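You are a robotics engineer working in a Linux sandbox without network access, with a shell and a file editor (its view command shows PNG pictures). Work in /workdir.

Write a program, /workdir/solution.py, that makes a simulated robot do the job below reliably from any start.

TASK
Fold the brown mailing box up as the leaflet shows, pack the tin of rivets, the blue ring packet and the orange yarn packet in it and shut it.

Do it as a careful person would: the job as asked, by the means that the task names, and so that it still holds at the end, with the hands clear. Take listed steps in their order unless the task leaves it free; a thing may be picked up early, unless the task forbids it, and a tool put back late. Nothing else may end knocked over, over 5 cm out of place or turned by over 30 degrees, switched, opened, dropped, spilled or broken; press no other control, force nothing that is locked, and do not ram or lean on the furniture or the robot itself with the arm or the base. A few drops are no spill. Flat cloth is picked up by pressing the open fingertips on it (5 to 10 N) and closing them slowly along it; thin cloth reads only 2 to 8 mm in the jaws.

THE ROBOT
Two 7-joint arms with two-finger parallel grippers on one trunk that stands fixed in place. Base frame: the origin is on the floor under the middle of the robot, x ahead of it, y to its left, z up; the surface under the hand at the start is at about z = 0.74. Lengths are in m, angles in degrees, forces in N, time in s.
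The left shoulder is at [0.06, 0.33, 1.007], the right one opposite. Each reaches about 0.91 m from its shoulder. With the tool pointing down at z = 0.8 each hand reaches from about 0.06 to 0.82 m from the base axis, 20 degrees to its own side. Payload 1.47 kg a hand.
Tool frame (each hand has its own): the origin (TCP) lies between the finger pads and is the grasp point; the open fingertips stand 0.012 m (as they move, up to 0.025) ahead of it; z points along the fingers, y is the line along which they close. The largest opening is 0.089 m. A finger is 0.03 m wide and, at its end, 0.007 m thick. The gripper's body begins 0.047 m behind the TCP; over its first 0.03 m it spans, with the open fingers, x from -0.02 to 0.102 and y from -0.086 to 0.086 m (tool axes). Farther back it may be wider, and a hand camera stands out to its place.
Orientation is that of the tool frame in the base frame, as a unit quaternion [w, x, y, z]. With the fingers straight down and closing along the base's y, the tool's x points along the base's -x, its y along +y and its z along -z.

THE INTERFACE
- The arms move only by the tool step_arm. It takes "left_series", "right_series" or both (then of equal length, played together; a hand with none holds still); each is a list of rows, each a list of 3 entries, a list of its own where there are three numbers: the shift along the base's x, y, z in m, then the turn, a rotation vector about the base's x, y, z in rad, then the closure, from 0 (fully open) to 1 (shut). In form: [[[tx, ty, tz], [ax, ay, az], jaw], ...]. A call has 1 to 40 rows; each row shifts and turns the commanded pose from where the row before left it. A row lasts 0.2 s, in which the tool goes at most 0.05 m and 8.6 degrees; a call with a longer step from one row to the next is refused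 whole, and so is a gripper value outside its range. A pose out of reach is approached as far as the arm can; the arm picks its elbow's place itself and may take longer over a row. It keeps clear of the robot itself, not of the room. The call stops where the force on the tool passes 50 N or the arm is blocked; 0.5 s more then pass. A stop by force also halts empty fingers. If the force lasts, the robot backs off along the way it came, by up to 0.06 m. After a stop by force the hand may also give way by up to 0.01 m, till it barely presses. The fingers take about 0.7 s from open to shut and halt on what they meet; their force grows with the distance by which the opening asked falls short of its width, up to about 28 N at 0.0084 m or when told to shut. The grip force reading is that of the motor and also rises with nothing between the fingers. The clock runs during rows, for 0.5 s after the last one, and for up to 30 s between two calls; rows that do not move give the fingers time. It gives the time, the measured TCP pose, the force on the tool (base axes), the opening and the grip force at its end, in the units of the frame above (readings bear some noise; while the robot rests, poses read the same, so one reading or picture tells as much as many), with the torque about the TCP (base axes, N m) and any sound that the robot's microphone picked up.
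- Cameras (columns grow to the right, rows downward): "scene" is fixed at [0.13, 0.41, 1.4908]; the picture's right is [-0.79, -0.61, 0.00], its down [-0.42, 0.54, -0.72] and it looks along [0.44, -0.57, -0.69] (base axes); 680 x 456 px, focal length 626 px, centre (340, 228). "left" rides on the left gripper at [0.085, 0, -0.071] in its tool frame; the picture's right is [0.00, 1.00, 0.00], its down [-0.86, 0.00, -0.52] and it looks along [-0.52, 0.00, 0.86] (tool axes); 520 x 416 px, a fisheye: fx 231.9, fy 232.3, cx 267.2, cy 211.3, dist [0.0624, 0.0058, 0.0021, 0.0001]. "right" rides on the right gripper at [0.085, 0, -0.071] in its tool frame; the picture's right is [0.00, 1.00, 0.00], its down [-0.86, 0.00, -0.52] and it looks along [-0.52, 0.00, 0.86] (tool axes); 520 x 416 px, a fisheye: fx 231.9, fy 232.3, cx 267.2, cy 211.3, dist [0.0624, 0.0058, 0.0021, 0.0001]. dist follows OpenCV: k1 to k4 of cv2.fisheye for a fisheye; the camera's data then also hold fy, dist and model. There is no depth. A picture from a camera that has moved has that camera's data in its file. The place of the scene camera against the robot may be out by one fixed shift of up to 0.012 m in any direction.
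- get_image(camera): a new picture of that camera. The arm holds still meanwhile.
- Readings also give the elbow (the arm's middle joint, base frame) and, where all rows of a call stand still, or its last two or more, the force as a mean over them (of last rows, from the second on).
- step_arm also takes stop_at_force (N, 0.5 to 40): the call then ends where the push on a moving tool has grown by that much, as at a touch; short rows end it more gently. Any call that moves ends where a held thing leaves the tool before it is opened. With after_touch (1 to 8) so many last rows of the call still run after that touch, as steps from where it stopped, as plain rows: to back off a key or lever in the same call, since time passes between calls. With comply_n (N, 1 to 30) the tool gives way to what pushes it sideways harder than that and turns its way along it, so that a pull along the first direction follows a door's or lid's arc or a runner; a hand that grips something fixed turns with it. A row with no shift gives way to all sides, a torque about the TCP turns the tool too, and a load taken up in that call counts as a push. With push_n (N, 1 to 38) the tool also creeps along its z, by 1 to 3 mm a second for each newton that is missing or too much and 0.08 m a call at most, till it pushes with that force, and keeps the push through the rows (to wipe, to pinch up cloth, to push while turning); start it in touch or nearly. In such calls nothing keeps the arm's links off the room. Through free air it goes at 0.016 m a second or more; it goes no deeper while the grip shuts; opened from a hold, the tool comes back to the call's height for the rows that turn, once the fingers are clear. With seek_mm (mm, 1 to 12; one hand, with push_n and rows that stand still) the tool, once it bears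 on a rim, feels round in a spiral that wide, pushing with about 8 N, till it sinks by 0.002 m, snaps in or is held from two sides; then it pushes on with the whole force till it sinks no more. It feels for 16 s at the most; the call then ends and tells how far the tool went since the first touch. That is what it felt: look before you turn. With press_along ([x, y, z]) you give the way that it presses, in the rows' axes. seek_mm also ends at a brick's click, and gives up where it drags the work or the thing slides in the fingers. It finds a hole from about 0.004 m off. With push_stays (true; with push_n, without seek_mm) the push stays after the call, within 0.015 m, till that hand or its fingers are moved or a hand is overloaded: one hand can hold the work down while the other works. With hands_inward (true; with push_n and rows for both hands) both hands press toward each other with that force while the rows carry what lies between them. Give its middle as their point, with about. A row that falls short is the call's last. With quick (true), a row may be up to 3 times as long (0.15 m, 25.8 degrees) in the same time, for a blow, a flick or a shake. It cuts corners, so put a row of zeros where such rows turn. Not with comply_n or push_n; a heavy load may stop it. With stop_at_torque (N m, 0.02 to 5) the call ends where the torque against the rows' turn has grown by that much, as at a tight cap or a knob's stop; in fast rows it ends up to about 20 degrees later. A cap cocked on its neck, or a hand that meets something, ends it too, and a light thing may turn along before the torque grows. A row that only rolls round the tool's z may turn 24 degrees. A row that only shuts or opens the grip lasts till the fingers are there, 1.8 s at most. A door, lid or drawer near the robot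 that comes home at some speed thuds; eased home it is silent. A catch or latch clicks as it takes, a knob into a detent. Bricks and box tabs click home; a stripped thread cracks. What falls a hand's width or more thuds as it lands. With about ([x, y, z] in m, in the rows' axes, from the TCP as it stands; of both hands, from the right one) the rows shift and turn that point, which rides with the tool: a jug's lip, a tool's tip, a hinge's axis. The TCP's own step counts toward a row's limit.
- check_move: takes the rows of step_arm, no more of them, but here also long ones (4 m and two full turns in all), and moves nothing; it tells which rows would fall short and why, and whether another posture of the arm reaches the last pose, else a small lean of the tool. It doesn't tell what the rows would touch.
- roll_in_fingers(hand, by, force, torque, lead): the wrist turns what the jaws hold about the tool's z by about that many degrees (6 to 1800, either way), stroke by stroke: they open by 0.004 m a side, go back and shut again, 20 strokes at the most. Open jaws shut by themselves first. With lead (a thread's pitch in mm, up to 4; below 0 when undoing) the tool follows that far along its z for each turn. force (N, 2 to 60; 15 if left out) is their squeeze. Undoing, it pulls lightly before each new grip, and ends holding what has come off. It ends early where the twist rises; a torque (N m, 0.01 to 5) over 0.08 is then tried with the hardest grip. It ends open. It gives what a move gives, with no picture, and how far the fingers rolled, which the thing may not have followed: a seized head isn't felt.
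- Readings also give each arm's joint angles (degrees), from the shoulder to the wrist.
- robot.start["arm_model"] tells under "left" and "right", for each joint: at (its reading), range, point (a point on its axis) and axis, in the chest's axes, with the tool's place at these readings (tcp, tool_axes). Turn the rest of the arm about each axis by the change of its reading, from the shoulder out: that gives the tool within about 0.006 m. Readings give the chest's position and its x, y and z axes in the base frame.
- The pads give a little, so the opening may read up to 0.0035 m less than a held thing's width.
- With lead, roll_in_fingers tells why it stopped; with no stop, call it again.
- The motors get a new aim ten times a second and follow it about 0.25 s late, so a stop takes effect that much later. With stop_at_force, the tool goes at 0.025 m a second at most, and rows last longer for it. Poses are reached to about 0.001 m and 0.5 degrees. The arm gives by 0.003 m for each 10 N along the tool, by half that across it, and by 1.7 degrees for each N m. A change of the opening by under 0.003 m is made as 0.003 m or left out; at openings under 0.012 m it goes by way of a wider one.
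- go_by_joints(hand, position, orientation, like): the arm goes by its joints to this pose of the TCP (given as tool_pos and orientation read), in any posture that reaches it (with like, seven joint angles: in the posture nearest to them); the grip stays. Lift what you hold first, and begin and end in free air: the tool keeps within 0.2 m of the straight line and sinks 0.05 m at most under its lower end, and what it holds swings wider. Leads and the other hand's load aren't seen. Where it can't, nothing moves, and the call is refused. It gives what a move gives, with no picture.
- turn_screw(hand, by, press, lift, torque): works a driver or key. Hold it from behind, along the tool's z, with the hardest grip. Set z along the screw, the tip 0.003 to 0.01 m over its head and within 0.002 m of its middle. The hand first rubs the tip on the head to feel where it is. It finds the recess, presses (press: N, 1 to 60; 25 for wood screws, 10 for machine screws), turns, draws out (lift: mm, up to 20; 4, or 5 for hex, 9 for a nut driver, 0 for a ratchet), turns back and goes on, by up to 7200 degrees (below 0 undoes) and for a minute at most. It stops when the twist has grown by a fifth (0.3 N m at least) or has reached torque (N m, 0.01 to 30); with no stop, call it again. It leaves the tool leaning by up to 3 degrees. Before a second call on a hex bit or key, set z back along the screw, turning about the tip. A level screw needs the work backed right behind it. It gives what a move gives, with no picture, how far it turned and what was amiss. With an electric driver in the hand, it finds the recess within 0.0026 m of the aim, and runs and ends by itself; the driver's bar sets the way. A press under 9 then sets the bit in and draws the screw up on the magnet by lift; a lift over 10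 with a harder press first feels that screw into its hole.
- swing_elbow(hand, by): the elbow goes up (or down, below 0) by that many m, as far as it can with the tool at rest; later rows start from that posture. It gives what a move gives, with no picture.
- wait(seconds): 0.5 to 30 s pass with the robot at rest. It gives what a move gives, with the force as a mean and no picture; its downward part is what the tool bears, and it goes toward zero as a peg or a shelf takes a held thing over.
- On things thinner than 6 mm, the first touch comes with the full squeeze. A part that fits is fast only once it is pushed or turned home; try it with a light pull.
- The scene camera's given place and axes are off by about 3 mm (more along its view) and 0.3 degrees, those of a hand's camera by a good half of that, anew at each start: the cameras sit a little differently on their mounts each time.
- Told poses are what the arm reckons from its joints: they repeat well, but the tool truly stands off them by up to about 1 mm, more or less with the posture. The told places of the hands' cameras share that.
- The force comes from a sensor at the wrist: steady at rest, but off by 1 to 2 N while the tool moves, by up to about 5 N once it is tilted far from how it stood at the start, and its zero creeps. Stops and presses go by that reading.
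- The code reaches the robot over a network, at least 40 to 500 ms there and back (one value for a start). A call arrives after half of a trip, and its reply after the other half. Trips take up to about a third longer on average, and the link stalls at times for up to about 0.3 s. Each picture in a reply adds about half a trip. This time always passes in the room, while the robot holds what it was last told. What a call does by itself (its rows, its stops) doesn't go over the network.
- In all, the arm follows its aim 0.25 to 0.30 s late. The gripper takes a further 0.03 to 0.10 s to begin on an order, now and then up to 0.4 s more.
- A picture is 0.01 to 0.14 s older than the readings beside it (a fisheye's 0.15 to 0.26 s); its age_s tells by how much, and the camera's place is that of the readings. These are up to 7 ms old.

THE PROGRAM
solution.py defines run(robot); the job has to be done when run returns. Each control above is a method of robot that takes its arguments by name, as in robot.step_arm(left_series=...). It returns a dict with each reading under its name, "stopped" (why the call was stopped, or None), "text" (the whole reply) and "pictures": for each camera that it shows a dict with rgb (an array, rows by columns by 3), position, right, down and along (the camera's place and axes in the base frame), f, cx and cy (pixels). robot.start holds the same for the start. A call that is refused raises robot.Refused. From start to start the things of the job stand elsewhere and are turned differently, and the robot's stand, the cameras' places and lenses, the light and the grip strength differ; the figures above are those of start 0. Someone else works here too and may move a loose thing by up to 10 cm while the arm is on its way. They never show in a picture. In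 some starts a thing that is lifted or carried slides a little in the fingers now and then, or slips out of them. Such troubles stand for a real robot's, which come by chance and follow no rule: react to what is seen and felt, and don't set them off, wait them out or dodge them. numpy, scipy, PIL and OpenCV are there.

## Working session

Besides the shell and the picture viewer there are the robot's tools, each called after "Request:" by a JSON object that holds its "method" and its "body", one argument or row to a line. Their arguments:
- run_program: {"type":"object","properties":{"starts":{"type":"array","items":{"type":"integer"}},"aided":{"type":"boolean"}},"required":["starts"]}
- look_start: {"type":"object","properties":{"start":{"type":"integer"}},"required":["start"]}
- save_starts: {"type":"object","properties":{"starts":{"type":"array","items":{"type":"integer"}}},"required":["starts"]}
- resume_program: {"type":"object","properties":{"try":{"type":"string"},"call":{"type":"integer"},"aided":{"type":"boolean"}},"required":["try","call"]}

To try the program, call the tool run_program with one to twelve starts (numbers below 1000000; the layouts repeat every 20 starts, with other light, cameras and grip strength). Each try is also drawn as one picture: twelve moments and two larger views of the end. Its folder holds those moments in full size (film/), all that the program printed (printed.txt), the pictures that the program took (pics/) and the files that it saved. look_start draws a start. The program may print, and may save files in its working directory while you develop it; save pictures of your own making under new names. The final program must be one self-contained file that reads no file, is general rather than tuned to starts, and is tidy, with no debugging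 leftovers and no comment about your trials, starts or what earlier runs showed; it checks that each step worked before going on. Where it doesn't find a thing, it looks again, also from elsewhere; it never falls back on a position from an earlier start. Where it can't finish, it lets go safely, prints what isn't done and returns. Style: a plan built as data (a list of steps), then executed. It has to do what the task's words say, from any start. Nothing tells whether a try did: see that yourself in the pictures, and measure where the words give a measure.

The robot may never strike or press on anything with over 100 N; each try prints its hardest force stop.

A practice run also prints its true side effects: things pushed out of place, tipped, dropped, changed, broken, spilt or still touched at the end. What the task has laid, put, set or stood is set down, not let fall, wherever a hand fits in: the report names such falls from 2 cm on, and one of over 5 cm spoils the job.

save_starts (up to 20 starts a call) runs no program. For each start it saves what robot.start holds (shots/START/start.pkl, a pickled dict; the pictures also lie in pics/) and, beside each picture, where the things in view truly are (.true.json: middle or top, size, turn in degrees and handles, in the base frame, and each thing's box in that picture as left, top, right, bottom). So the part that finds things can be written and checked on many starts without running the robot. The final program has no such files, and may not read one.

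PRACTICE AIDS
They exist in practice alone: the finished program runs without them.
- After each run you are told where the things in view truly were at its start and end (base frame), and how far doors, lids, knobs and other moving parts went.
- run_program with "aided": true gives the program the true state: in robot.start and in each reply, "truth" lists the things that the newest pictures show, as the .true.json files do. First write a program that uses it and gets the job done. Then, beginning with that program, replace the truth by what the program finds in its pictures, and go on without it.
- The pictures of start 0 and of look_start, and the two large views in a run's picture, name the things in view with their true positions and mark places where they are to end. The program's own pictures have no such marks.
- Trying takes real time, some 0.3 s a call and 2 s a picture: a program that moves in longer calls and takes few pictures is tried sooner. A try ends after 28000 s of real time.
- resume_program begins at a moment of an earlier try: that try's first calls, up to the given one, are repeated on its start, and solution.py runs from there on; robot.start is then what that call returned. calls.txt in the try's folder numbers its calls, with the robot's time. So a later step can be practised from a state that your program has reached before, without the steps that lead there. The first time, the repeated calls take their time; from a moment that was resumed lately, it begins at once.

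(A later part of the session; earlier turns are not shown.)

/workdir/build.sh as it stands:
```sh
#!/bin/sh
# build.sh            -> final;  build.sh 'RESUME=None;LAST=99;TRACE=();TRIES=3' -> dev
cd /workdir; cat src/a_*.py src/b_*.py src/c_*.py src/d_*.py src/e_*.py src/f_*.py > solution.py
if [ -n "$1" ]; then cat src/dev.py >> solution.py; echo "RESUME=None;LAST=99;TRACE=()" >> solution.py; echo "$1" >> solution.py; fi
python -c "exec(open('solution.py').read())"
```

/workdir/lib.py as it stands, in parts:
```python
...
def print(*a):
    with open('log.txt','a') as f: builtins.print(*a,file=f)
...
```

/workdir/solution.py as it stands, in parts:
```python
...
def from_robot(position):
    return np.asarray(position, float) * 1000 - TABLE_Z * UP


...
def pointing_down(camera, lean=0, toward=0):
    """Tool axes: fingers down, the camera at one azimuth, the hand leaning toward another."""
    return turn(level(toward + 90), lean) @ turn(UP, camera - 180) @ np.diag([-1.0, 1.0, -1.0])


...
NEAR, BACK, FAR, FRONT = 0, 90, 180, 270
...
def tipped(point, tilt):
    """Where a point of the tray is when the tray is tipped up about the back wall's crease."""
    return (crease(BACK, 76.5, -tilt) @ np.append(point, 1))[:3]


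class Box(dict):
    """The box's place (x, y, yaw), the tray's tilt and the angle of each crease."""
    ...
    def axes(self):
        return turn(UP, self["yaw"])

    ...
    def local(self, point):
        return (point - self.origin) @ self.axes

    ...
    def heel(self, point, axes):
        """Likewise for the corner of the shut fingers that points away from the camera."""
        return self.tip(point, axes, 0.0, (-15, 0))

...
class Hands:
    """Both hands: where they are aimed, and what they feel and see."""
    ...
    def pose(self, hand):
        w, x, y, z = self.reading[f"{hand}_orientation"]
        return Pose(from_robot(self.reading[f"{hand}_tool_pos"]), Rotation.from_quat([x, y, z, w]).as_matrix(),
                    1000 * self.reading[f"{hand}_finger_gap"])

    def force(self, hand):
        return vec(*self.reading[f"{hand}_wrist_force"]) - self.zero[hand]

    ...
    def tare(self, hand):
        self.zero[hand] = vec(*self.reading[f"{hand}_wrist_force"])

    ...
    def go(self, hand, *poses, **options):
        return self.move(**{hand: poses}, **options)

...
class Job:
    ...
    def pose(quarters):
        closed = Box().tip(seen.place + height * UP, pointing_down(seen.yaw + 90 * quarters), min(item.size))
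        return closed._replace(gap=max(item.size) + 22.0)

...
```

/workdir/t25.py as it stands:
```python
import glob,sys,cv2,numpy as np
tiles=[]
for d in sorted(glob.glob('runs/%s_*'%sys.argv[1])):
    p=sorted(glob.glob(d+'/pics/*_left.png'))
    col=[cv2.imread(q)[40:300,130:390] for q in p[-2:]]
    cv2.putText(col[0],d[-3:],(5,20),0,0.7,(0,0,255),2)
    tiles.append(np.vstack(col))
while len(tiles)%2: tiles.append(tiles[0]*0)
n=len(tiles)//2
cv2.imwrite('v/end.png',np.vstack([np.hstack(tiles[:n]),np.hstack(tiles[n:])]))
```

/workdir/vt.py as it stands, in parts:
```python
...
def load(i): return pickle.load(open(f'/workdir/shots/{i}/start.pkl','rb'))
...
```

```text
truly, at the end (base frame, m): brown mailing box middle [0.491, -0.098, 0.741], turned 179.0 degrees; brown mailing box inside top [0.491, -0.1, 0.743], turned 179.0 degrees; brown mailing box wall top middle [0.492, -0.025, 0.787], turned to 88.5 degrees (shut 90.0, open 0.0); brown mailing box back wall middle [0.489, -0.175, 0.764], turned to 89.3 degrees (shut 90.0, open 0.0); brown mailing box lid middle [0.491, -0.104, 0.786], turned to 91.4 degrees (shut 90.0, open 0.0); brown mailing box front wall middle [0.492, -0.021, 0.764], turned to 89.3 degrees (shut 90.0, open 0.0); brown mailing box lid flap middle [0.492, -0.032, 0.767], turned to 88.6 degrees (shut 90.0, open 0.0); brown mailing box inner wall middle [0.492, -0.028, 0.764], turned to 90.6 degrees (shut 90.0, open 0.0); brown mailing box left back ear middle [0.541, -0.173, 0.764], turned to 89.5 degrees (shut 90.0, open 0.0); brown mailing box left front ear middle [0.54, -0.026, 0.764], turned to 89.6 degrees (shut 90.0, open 0.0); brown mailing box left lid wing middle [0.561, -0.102, 0.769], turned to 94.7 degrees (shut 90.0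, open 0.0); brown mailing box right side middle [0.414, -0.096, 0.764], turned to 89.1 degrees (shut 90.0, open 0.0); brown mailing box left side middle [0.567, -0.1, 0.764], turned to 89.1 degrees (shut 90.0, open 0.0); small picking board middle [0.638, 0.215, 0.743], turned -38.0 degrees; box folding leaflet middle [0.868, -0.178, 0.873], turned -89.0 degrees
truly, parts that move: brown mailing box right back ear turns from 90 (shut) to 0 (open) degrees: 0 at the start, 0 to 153.5 on the way, 90 at the end; brown mailing box right lid wing turns from 90 (shut) to 0 (open) degrees: 0 at the start, -0.1 to 157.8 on the way, 93.7 at the end; brown mailing box back wall turns from 90 (shut) to 0 (open) degrees: -0 at the start, -0.8 to 91.4 on the way, 89.3 at the end; brown mailing box right side turns from 90 (shut) to 0 (open) degrees: 0 at the start, 0 to 126.5 on the way, 89.1 at the end; brown mailing box lid turns from 90 (shut) to 0 (open) degrees: 0 at the start, -0.2 to 91.4 on the way, 91.4 at the end; brown mailing box lid flap turns from 90 (shut) to 0 (open) degrees: 0 at the start, 0 to 119 on the way, 88.6 at the end; brown mailing box left back ear turns from 90 (shut) to 0 (open) degrees: 0 at the start, 0 to 150.9 on the way, 89.5 at the end; brown mailing box right front ear turns from 90 (shut) to 0 (open) degrees: -0 at the start, -0 to 135.8 on the way, 89.6 at the end
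Could not crease the back wall: stopped in row 4 (right hand): the force on the tool passed its limit at 50 N (the readings are from after the stop); the commanded pose is now the measured one
The box is folded, packed and shut.

start 524: the program ran to its end; ended at 908 s after 458 calls; force stops 0; side effects: none; picture: runs/075_start524/film.png
truly, at the start (base frame, m): brown mailing box middle [0.665, -0.262, 0.741], turned -173.0 degrees; tin of rivets middle [0.517, 0.032, 0.754], turned -40.0 degrees; brown mailing box inside top [0.665, -0.263, 0.743], turned -173.0 degrees; blue ring packet middle [0.569, 0.093, 0.754], turned -40.0 degrees; orange yarn packet middle [0.619, 0.153, 0.754], turned -40.0 degrees; small picking board middle [0.569, 0.093, 0.743], turned -40.0 degrees; brown mailing box right side middle [0.566, -0.275, 0.741], turned to -0.0 degrees (shut 90.0, open 0.0); brown mailing box right back ear middle [0.579, -0.372, 0.741], turned to 0.0 degrees (shut 90.0, open 0.0); brown mailing box right front ear middle [0.553, -0.174, 0.741], turned to -0.0 degrees (shut 90.0, open 0.0); brown mailing box back wall middle [0.677, -0.36, 0.741], turned to -0.0 degrees (shut 90.0, open 0.0); brown mailing box front wall middle [0.652, -0.163, 0.741], turned to -0.0 degrees (shut 90.0, open 0.0); brown mailing box wall top middle [0.648, -0.138, 0.741], turned to -0.0 degrees (shut 90.0, open 0.0); brown mailing box inner wall middle [0.645, -0.112, 0.741], turned to 0.0 degrees (shut 90.0, open 0.0); brown mailing box right lid wing middle [0.602, -0.468, 0.741], turned to 0.0 degrees (shut 90.0, open 0.0); brown mailing box left side middle [0.763, -0.249, 0.741], turned to -0.0 degrees (shut 90.0, open 0.0); brown mailing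 box lid middle [0.69, -0.453, 0.741], turned to 0.0 degrees (shut 90.0, open 0.0)
truly, at the end (base frame, m): brown mailing box middle [0.493, -0.13, 0.741], turned -180.0 degrees; brown mailing box inside top [0.493, -0.132, 0.743], turned -180.0 degrees; brown mailing box wall top middle [0.493, -0.057, 0.787], turned to 89.0 degrees (shut 90.0, open 0.0); brown mailing box back wall middle [0.493, -0.208, 0.764], turned to 87.3 degrees (shut 90.0, open 0.0); brown mailing box lid middle [0.493, -0.137, 0.785], turned to 94.1 degrees (shut 90.0, open 0.0); brown mailing box front wall middle [0.493, -0.053, 0.764], turned to 89.3 degrees (shut 90.0, open 0.0); brown mailing box inner wall middle [0.493, -0.061, 0.764], turned to 90.1 degrees (shut 90.0, open 0.0); brown mailing box left back ear middle [0.545, -0.204, 0.764], turned to 89.4 degrees (shut 90.0, open 0.0); brown mailing box lid flap middle [0.493, -0.065, 0.765], turned to 85.5 degrees (shut 90.0, open 0.0); brown mailing box left front ear middle [0.541, -0.057, 0.764], turned to 89.6 degrees (shut 90.0, open 0.0); brown mailing box left lid wing middle [0.563, -0.135, 0.768], turned to 95.4 degrees (shut 90.0, open 0.0); brown mailing box right side middle [0.416, -0.13, 0.764], turned to 89.4 degrees (shut 90.0, open 0.0); brown mailing box left side middle [0.57, -0.13, 0.764], turned to 89.4 degrees (shut 90.0, open 0.0); small picking board middle [0.569, 0.093, 0.743], turned -40.0 degrees
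truly, parts that move: brown mailing box right side turns from 90 (shut) to 0 (open) degrees: -0 at the start, -0 to 127.5 on the way, 89.4 at the end; brown mailing box right back ear turns from 90 (shut) to 0 (open) degrees: 0 at the start, 0 to 152.7 on the way, 89.4 at the end; brown mailing box right front ear turns from 90 (shut) to 0 (open) degrees: -0 at the start, -0 to 136.3 on the way, 89.6 at the end; brown mailing box back wall turns from 90 (shut) to 0 (open) degrees: -0 at the start, -0.7 to 91.1 on the way, 87.3 at the end; brown mailing box front wall turns from 90 (shut) to 0 (open) degrees: -0 at the start, -0.2 to 90.5 on the way, 89.3 at the end; brown mailing box wall top turns from 90 (shut) to 0 (open) degrees: -0 at the start, -0 to 91.6 on the way, 89 at the end; brown mailing box inner wall turns from 90 (shut) to 0 (open) degrees: 0 at the start, 0 to 118.7 on the way, 90.1 at the end; brown mailing box right lid wing turns from 90 (shut) to 0 (open) degrees: 0 at the start, -0.1 to 162.7 on the way, 96.5 at the end
The box is folded, packed and shut.
```

```bash
cd /workdir; awk '$1>255 && $1<310' runs/075_start520/calls.txt | sed -e 's/ s step_arm//' -e 's/ s get_image/ IMG/'| tr '\n' ';'; python t25.py 075
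```

```text
256 500.1;257 502.1;258 502.2 IMG;259 502.4 IMG;260 503.7;261 506.9;262 508.6;263 511.7;264 512.5;265 513.5;266 514.4;267 515.2;268 516.0;269 517.3;270 520.3;271 521.7;272 523.5;273 524.6;274 525.6;275 528.9;276 529.0 IMG;277 529.1 IMG;278 530.6;279 533.8;280 535.4;281 538.5;282 539.3;283 540.3;284 541.2;285 542.0;286 542.9;287 544.9;288 548.7;289 550.0;290 556.2;291 564.8 s wait;292 567.8;293 569.7;294 573.0;295 573.0 IMG;296 573.2 IMG;297 574.8;298 578.3;299 579.9;300 583.0;301 584.1;302 585.1;303 586.1;304 587.2;305 588.2;306 589.6;307 592.7;308 593.9;309 595.1;
```

View /workdir/v/end.png

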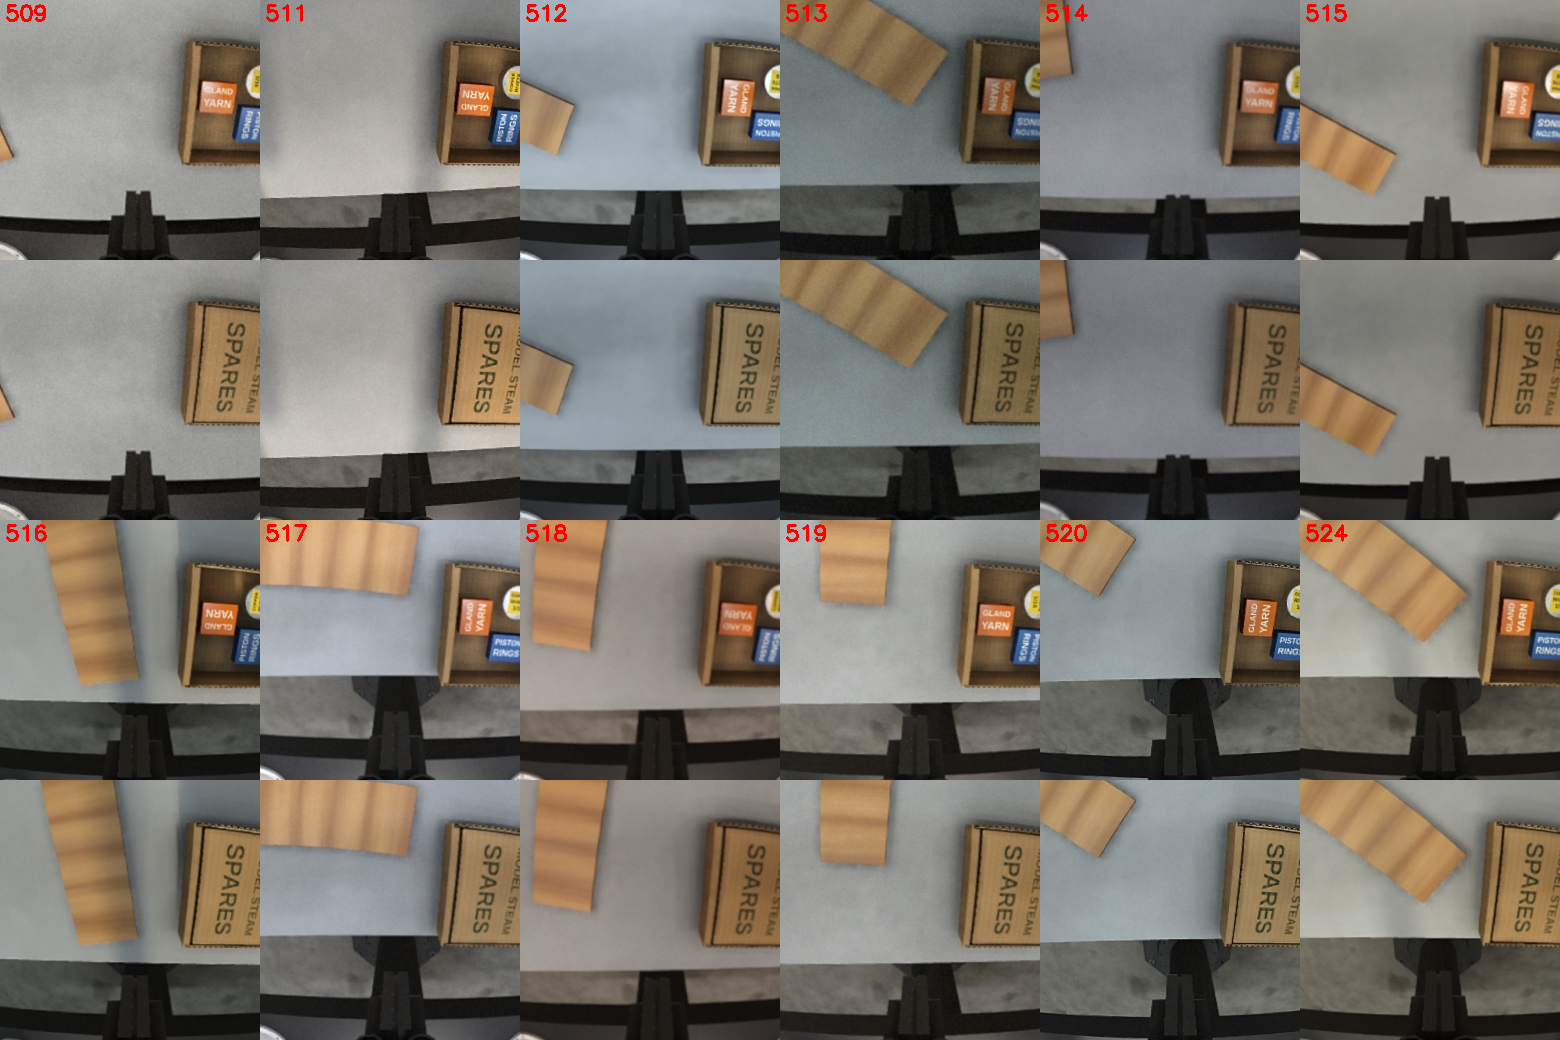

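```bash
cd /workdir; cat > bw_test.py <<'E'

np.set_printoptions(suppress=True, precision=1, linewidth=200)
def run(robot):
    import pickle
    start=dict(robot.start); 
    ref=pickle.load(open('/workdir/runs/073_start440/marks.pkl','rb'))[0]
    class R:
        Refused=robot.Refused
        def __getattr__(s,k): return getattr(robot,k)
    r=R(); r.start={**start,'arm_model':ref['arms'],'chest position':[0,0,1.0068]}
    hands=Hands(r); p=hands.pose('left')
    ax=p.axes@pointing_down(FRONT,20,FRONT).T; yaw=np.degrees(np.arctan2(ax[1,0],ax[0,0]))
    b=Box(yaw=yaw); q=b.heel((0,-88,22),pointing_down(FRONT,20,FRONT)); d=p.place-q.place
    box=Box(x=d[0],y=d[1],yaw=yaw); hands.tare('left')
    def show(tag):
        T={t['name']:t for t in robot.get_image(camera='scene').get('truth') or []}
        t=T.get('brown mailing box'); l=T.get('brown mailing box lid')
        f=open('log.txt','a')
        print(tag,'l',box.local(hands.pose('left').place),hands.force('left')@box.axes,'r',box.local(hands.pose('right').place),hands.force('right')@box.axes,
              'box',t and (box.local(from_robot(t['centre'])),t['tilt']),'lid',l and box.local(from_robot(l['centre'])),file=f); f.close()
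    def at(y, tilt):
        return box.heel(tipped((0, y, 22), tilt), pointing_down(FRONT, np.interp(tilt, (40, 92), (20, 5)), FRONT))
    show('start')
    try: TEST(hands,box,at,show)
    except Setback as e: show(str(e)[:60])
E
cat sol_075.py bw_test.py > solution.py; cat >> solution.py <<'E'
def TEST(hands,box,at,show):
    hands.go("left", at(-68, 0), step=10, still=1); show('push')
    for tilt in (3,6,10,17,25,40,55,70,82,92):
        hands.go("left", at(-68 - tilt / 45, tilt), step=10); show(tilt)
E
```

```text
(no output)
```

Request:
{"method": "resume_program", "body": {
  "try": "075_start520",
  "call": 270,
  "aided": true
}}

```text
start 520: the program ran to its end; ended at 536 s after 23 calls; force stops 0; side effects: spares box front is still touched; spares box lid is still touched; picture: runs/076_start520/film.png
truly, at the start (base frame, m): brown mailing box middle [0.569, -0.113, 0.741], turned 158.0 degrees; tin of rivets middle [0.588, 0.152, 0.754], turned -38.0 degrees; brown mailing box inside top [0.568, -0.114, 0.743], turned 158.0 degrees; blue ring packet middle [0.638, 0.215, 0.754], turned -38.0 degrees; orange yarn packet middle [0.686, 0.276, 0.754], turned -38.0 degrees; brown mailing box right back ear middle [0.441, -0.167, 0.741], turned to 0.0 degrees (shut 90.0, open 0.0); brown mailing box right lid wing middle [0.413, -0.262, 0.741], turned to 0.0 degrees (shut 90.0, open 0.0); brown mailing box back wall middle [0.532, -0.205, 0.741], turned to -0.0 degrees (shut 90.0, open 0.0); brown mailing box right side middle [0.477, -0.076, 0.741], turned to 0.0 degrees (shut 90.0, open 0.0); brown mailing box lid middle [0.497, -0.292, 0.741], turned to 0.0 degrees (shut 90.0, open 0.0); small picking board middle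 [0.638, 0.215, 0.743], turned -38.0 degrees; brown mailing box lid flap middle [0.464, -0.375, 0.741], turned to 0.0 degrees (shut 90.0, open 0.0); brown mailing box left back ear middle [0.624, -0.241, 0.741], turned to 0.0 degrees (shut 90.0, open 0.0); brown mailing box right front ear middle [0.515, 0.019, 0.741], turned to -0.0 degrees (shut 90.0, open 0.0); brown mailing box left lid wing middle [0.579, -0.328, 0.741], turned to 0.0 degrees (shut 90.0, open 0.0); brown mailing box left side middle [0.661, -0.149, 0.741], turned to -0.0 degrees (shut 90.0, open 0.0)
truly, at the end (base frame, m): brown mailing box middle [0.488, -0.17, 0.818], turned 179.0 degrees; tin of rivets middle [0.588, 0.152, 0.754], turned -38.0 degrees; brown mailing box inside top [0.488, -0.172, 0.816], turned 179.0 degrees; blue ring packet middle [0.638, 0.215, 0.754], turned -38.0 degrees; orange yarn packet middle [0.686, 0.276, 0.754], turned -38.0 degrees; brown mailing box front wall middle [0.488, -0.194, 0.895], turned to 89.4 degrees (shut 90.0, open 0.0); brown mailing box inner wall middle [0.488, -0.194, 0.887], turned to 89.6 degrees (shut 90.0, open 0.0); brown mailing box lid middle [0.487, -0.286, 0.741], turned to 0.2 degrees (shut 90.0, open 0.0); brown mailing box wall top middle [0.488, -0.217, 0.891], turned to 89.5 degrees (shut 90.0, open 0.0); brown mailing box right front ear middle [0.44, -0.194, 0.891], turned to 89.6 degrees (shut 90.0, open 0.0); brown mailing box left front ear middle [0.536, -0.195, 0.891], turned to 89.6 degrees (shut 90.0, open 0.0); brown mailing box back wall middle [0.488, -0.192, 0.741], turned to 90.9 degrees (shut 90.0, open 0.0); brown mailing box right back ear middle [0.437, -0.191, 0.747], turned to 96.8 degrees (shut 90.0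, open 0.0); brown mailing box left back ear middle [0.54, -0.192, 0.747], turned to 96.6 degrees (shut 90.0, open 0.0); brown mailing box right lid wing middle [0.398, -0.288, 0.742], turned to 0.4 degrees (shut 90.0, open 0.0); brown mailing box left lid wing middle [0.576, -0.289, 0.742], turned to 0.3 degrees (shut 90.0, open 0.0)
truly, parts that move: brown mailing box right back ear turns from 90 (shut) to 0 (open) degrees: 0 at the start, 0 to 153.5 on the way, 96.8 at the end; brown mailing box right lid wing turns from 90 (shut) to 0 (open) degrees: 0 at the start, 0 to 0.4 on the way, 0.4 at the end; brown mailing box back wall turns from 90 (shut) to 0 (open) degrees: -0 at the start, -0.8 to 90.9 on the way, 90.9 at the end; brown mailing box right side turns from 90 (shut) to 0 (open) degrees: 0 at the start, 0 to 126.5 on the way, 89.3 at the end; brown mailing box lid turns from 90 (shut) to 0 (open) degrees: 0 at the start, -0.2 to 0.2 on the way, 0.2 at the end; brown mailing box lid flap turns from 90 (shut) to 0 (open) degrees: 0 at the start, 0 to 0.2 on the way, 0.2 at the end; brown mailing box left back ear turns from 90 (shut) to 0 (open) degrees: 0 at the start, 0 to 150.9 on the way, 96.6 at the end; brown mailing box right front ear turns from 90 (shut) to 0 (open) degrees: -0 at the start, -0 to 135.8 on the way, 89.6 at the end
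```

```bash
cd /workdir; sed -e 's/array//g' -e 's/  */ /g' runs/076_start520/log.txt; cat sol_075.py bw_test.py > solution.py; cat >> solution.py <<'E'
def TEST(hands,box,at,show):
    hands.go("left", at(-68, 0), step=10, still=1)
    hands.go("left", *(at(-68 - tilt / 45, tilt) for tilt in (10, 25, 40, 55, 70, 82, 92)), step=10); show('end')
E
```

```text
start l [ -0. -110.4 40.3] [0. 0. 0.] r [ 0.7 159.5 30.2] [ 2.4 0.1 19.9] box (([-0.4, -1.8, 2. ]), 0) lid [ -2.1 192.2 1. ]
push l [ -2.5 -97.9 40. ] [ 0.6 -12.4 3.5] r [ -0.1 162.3 30.3] [ 1.6 4.5 19. ] box (([-2.5, 2.2, 1. ]), 0) lid [ -2.1 195.2 1. ]
3 l [ -2.7 -96.6 46.5] [ -0.7 -11.7 1.3] r [ -0.1 162.6 30.3] [ 1.1 4.8 18.1] box (([-2.5, 2.2, 5. ]), 3) lid [ -2.1 195.2 1. ]
6 l [ -2.9 -95.1 54. ] [ 0.3 -12.3 1.7] r [ -0.1 162.6 30.3] [ 1.6 4.7 19. ] box (([-2.5, 2.2, 9. ]), 5) lid [ -2.1 195.2 1. ]
10 l [ -2.8 -92.5 63.8] [ 0.8 -12.7 2.5] r [ -0.1 162.6 30.3] [ 1.5 5. 19. ] box (([-2.5, 3.2, 14. ]), 9) lid [ -2.1 195.2 1. ]
17 l [ -2.6 -86. 81.7] [ 0.5 -12. 3.4] r [ -0.2 162.7 30.3] [ 0.9 4.8 18.7] box (([-2.5, 5.2, 23. ]), 16) lid [ -2.1 195.2 1. ]
25 l [ -2.8 -75.5 101.4] [ 1.6 -12.5 6.3] r [ -0.2 162.7 30.3] [ 0.7 5. 18.6] box (([-2.5, 9.2, 33. ]), 24) lid [ -2.1 195.2 1. ]
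40 l [ -2.9 -48.5 133.8] [ 2.6 -11.1 10.2] r [ -0.2 162.8 30.3] [ 0.6 5.1 18.2] box (([-2.6, 20.2, 51. ]), 40) lid [ -2.1 196.2 1. ]
55 l [ -3. -12.4 159.5] [-0.2 -6.2 10.2] r [ -0.2 162.7 30.5] [ 0.7 4.9 18.7] box (([-2.8, 36.2, 65. ]), 56) lid [ -2.1 196.2 1. ]
70 l [ -3.1 26.8 174.3] [-1.8 -2.5 8.9] r [ -0.2 162.7 30.5] [ 1. 4.9 19. ] box (([-2.9, 53.2, 74. ]), 70) lid [ -2.1 196.2 1. ]
82 l [ -2.8 58.9 179.2] [-3. -1.4 8.7] r [ -0.1 162.6 30.5] [ 0.8 5. 18.6] box (([-3. , 68.2, 77. ]), 82) lid [ -2.1 196.2 1. ]
92 l [ -2.6 85. 180.5] [-1.4 -2.5 11.1] r [ -0.1 162.6 30.5] [ 0.6 4.9 18.2] box (([-2.1, 80.2, 78. ]), 91) lid [ -2.1 196.2 1. ]
```

Request:
{"method": "resume_program", "body": {
  "try": "075_start520",
  "call": 270,
  "aided": true
}}

```text
start 520: the program ran to its end; ended at 528 s after 4 calls; force stops 0; side effects: spares box front is still touched; spares box lid is still touched; picture: runs/077_start520/film.png
truly, at the start (base frame, m): brown mailing box middle [0.569, -0.113, 0.741], turned 158.0 degrees; tin of rivets middle [0.588, 0.152, 0.754], turned -38.0 degrees; brown mailing box inside top [0.568, -0.114, 0.743], turned 158.0 degrees; blue ring packet middle [0.638, 0.215, 0.754], turned -38.0 degrees; orange yarn packet middle [0.686, 0.276, 0.754], turned -38.0 degrees; brown mailing box right back ear middle [0.441, -0.167, 0.741], turned to 0.0 degrees (shut 90.0, open 0.0); brown mailing box right lid wing middle [0.413, -0.262, 0.741], turned to 0.0 degrees (shut 90.0, open 0.0); brown mailing box back wall middle [0.532, -0.205, 0.741], turned to -0.0 degrees (shut 90.0, open 0.0); brown mailing box right side middle [0.477, -0.076, 0.741], turned to 0.0 degrees (shut 90.0, open 0.0); brown mailing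 box lid middle [0.497, -0.292, 0.741], turned to 0.0 degrees (shut 90.0, open 0.0); small picking board middle [0.638, 0.215, 0.743], turned -38.0 degrees; brown mailing box lid flap middle [0.464, -0.375, 0.741], turned to 0.0 degrees (shut 90.0, open 0.0); brown mailing box left back ear middle [0.624, -0.241, 0.741], turned to 0.0 degrees (shut 90.0, open 0.0); brown mailing box right front ear middle [0.515, 0.019, 0.741], turned to -0.0 degrees (shut 90.0, open 0.0); brown mailing box left lid wing middle [0.579, -0.328, 0.741], turned to 0.0 degrees (shut 90.0, open 0.0); brown mailing box left side middle [0.661, -0.149, 0.741], turned to -0.0 degrees (shut 90.0, open 0.0)
truly, at the end (base frame, m): brown mailing box middle [0.488, -0.17, 0.818], turned 180.0 degrees; tin of rivets middle [0.588, 0.152, 0.754], turned -38.0 degrees; blue ring packet middle [0.638, 0.215, 0.754], turned -38.0 degrees; orange yarn packet middle [0.686, 0.276, 0.754], turned -38.0 degrees; brown mailing box front wall middle [0.488, -0.195, 0.895], turned to 89.4 degrees (shut 90.0, open 0.0); brown mailing box lid middle [0.487, -0.285, 0.741], turned to 0.2 degrees (shut 90.0, open 0.0); brown mailing box wall top middle [0.488, -0.217, 0.891], turned to 89.7 degrees (shut 90.0, open 0.0); brown mailing box back wall middle [0.488, -0.191, 0.741], turned to 91.0 degrees (shut 90.0, open 0.0); brown mailing box right back ear middle [0.436, -0.191, 0.748], turned to 98.4 degrees (shut 90.0, open 0.0); brown mailing box left back ear middle [0.54, -0.192, 0.748], turned to 98.2 degrees (shut 90.0, open 0.0); brown mailing box right lid wing middle [0.398, -0.287, 0.742], turned to 0.4 degrees (shut 90.0, open 0.0); brown mailing box left lid wing middle [0.576, -0.289, 0.742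], turned to 0.3 degrees (shut 90.0, open 0.0); brown mailing box right side middle [0.411, -0.192, 0.818], turned to 89.2 degrees (shut 90.0, open 0.0); brown mailing box left side middle [0.565, -0.194, 0.818], turned to 89.2 degrees (shut 90.0, open 0.0); brown mailing box lid flap middle [0.487, -0.375, 0.742], turned to 0.2 degrees (shut 90.0, open 0.0); box folding leaflet middle [0.868, -0.178, 0.873], turned -89.0 degrees
truly, parts that move: brown mailing box right back ear turns from 90 (shut) to 0 (open) degrees: 0 at the start, 0 to 98.4 on the way, 98.4 at the end; brown mailing box right lid wing turns from 90 (shut) to 0 (open) degrees: 0 at the start, 0 to 0.4 on the way, 0.4 at the end; brown mailing box back wall turns from 90 (shut) to 0 (open) degrees: -0 at the start, -0.1 to 91 on the way, 91 at the end; brown mailing box right side turns from 90 (shut) to 0 (open) degrees: 0 at the start, 0 to 89.3 on the way, 89.2 at the end; brown mailing box lid turns from 90 (shut) to 0 (open) degrees: 0 at the start, 0 to 0.3 on the way, 0.2 at the end; brown mailing box lid flap turns from 90 (shut) to 0 (open) degrees: 0 at the start, 0 to 0.2 on the way, 0.2 at the end; brown mailing box left back ear turns from 90 (shut) to 0 (open) degrees: 0 at the start, 0 to 98.2 on the way, 98.2 at the end; brown mailing box right front ear turns from 90 (shut) to 0 (open) degrees: -0 at the start, -0 to -0 on the way, -0 at the end
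```

```bash
cd /workdir; sed -e 's/array//g' -e 's/  */ /g' runs/077_start520/log.txt
```

```text
start l [ -0. -110.4 40.3] [0. 0. 0.] r [ 0.7 159.5 30.2] [ 2.4 0.1 19.9] box (([-0.4, -1.8, 2. ]), 0) lid [ -2.1 192.2 1. ]
end l [ -2.5 85. 180.3] [-1.1 -2.7 11. ] r [ -0.3 162.8 30.3] [ 0.7 4.9 18.5] box (([-2.1, 80.2, 78. ]), 91) lid [ -2.1 195.2 1. ]
```

```bash
cd /workdir; ./build.sh; cmp solution.py sol_075.py && cmp solution.py runs/075_start509/solution.py && echo "identical to the file that ran"; grep -nE "pickle|open\(|truth|SPY|TEST" solution.py; grep -n "#" solution.py | grep -v -- "-----" | cut -c1-140; grep -h "" runs/075_*/printed.txt | sort | uniq -c | cut -c1-130
```

```text
identical to the file that ran
16:# Lengths are in mm and angles in degrees. Heights count from the table's top.
86:# Its frame lies under the middle of the floor: y points to the lid, x to the near side.
105:# name: (the panel it hangs on, the way it lies from its crease, the crease's offset, its flat outline)
384:# The colours are told by differences of linear light, which glare leaves as they are.
399:# size and patch are the sides of an item and of its coloured part, which is seen at height above its foot.
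434:                # A packet's side adds to its patch toward the camera.
767:        # The fingertips slide ahead of the card by nearly a third of its way.
774:    # The hand with the shorter way presses less, so that the box can turn under it.
816:    # The fingertip is to skim the table; bearing on it, it would jam.
934:    # Pressing on the back ears keeps both sides upright.
959:    # The tabs sink only once the sides are free and the pinch is slack.
1147:# result gives for each crease the angle it should spring back to, and the least and the most that will do.
      1 Could not crease the back wall: stopped in row 4 (right hand): the force on the tool passed its limit at 50 N (the reading
     12 The box is folded, packed and shut.
```

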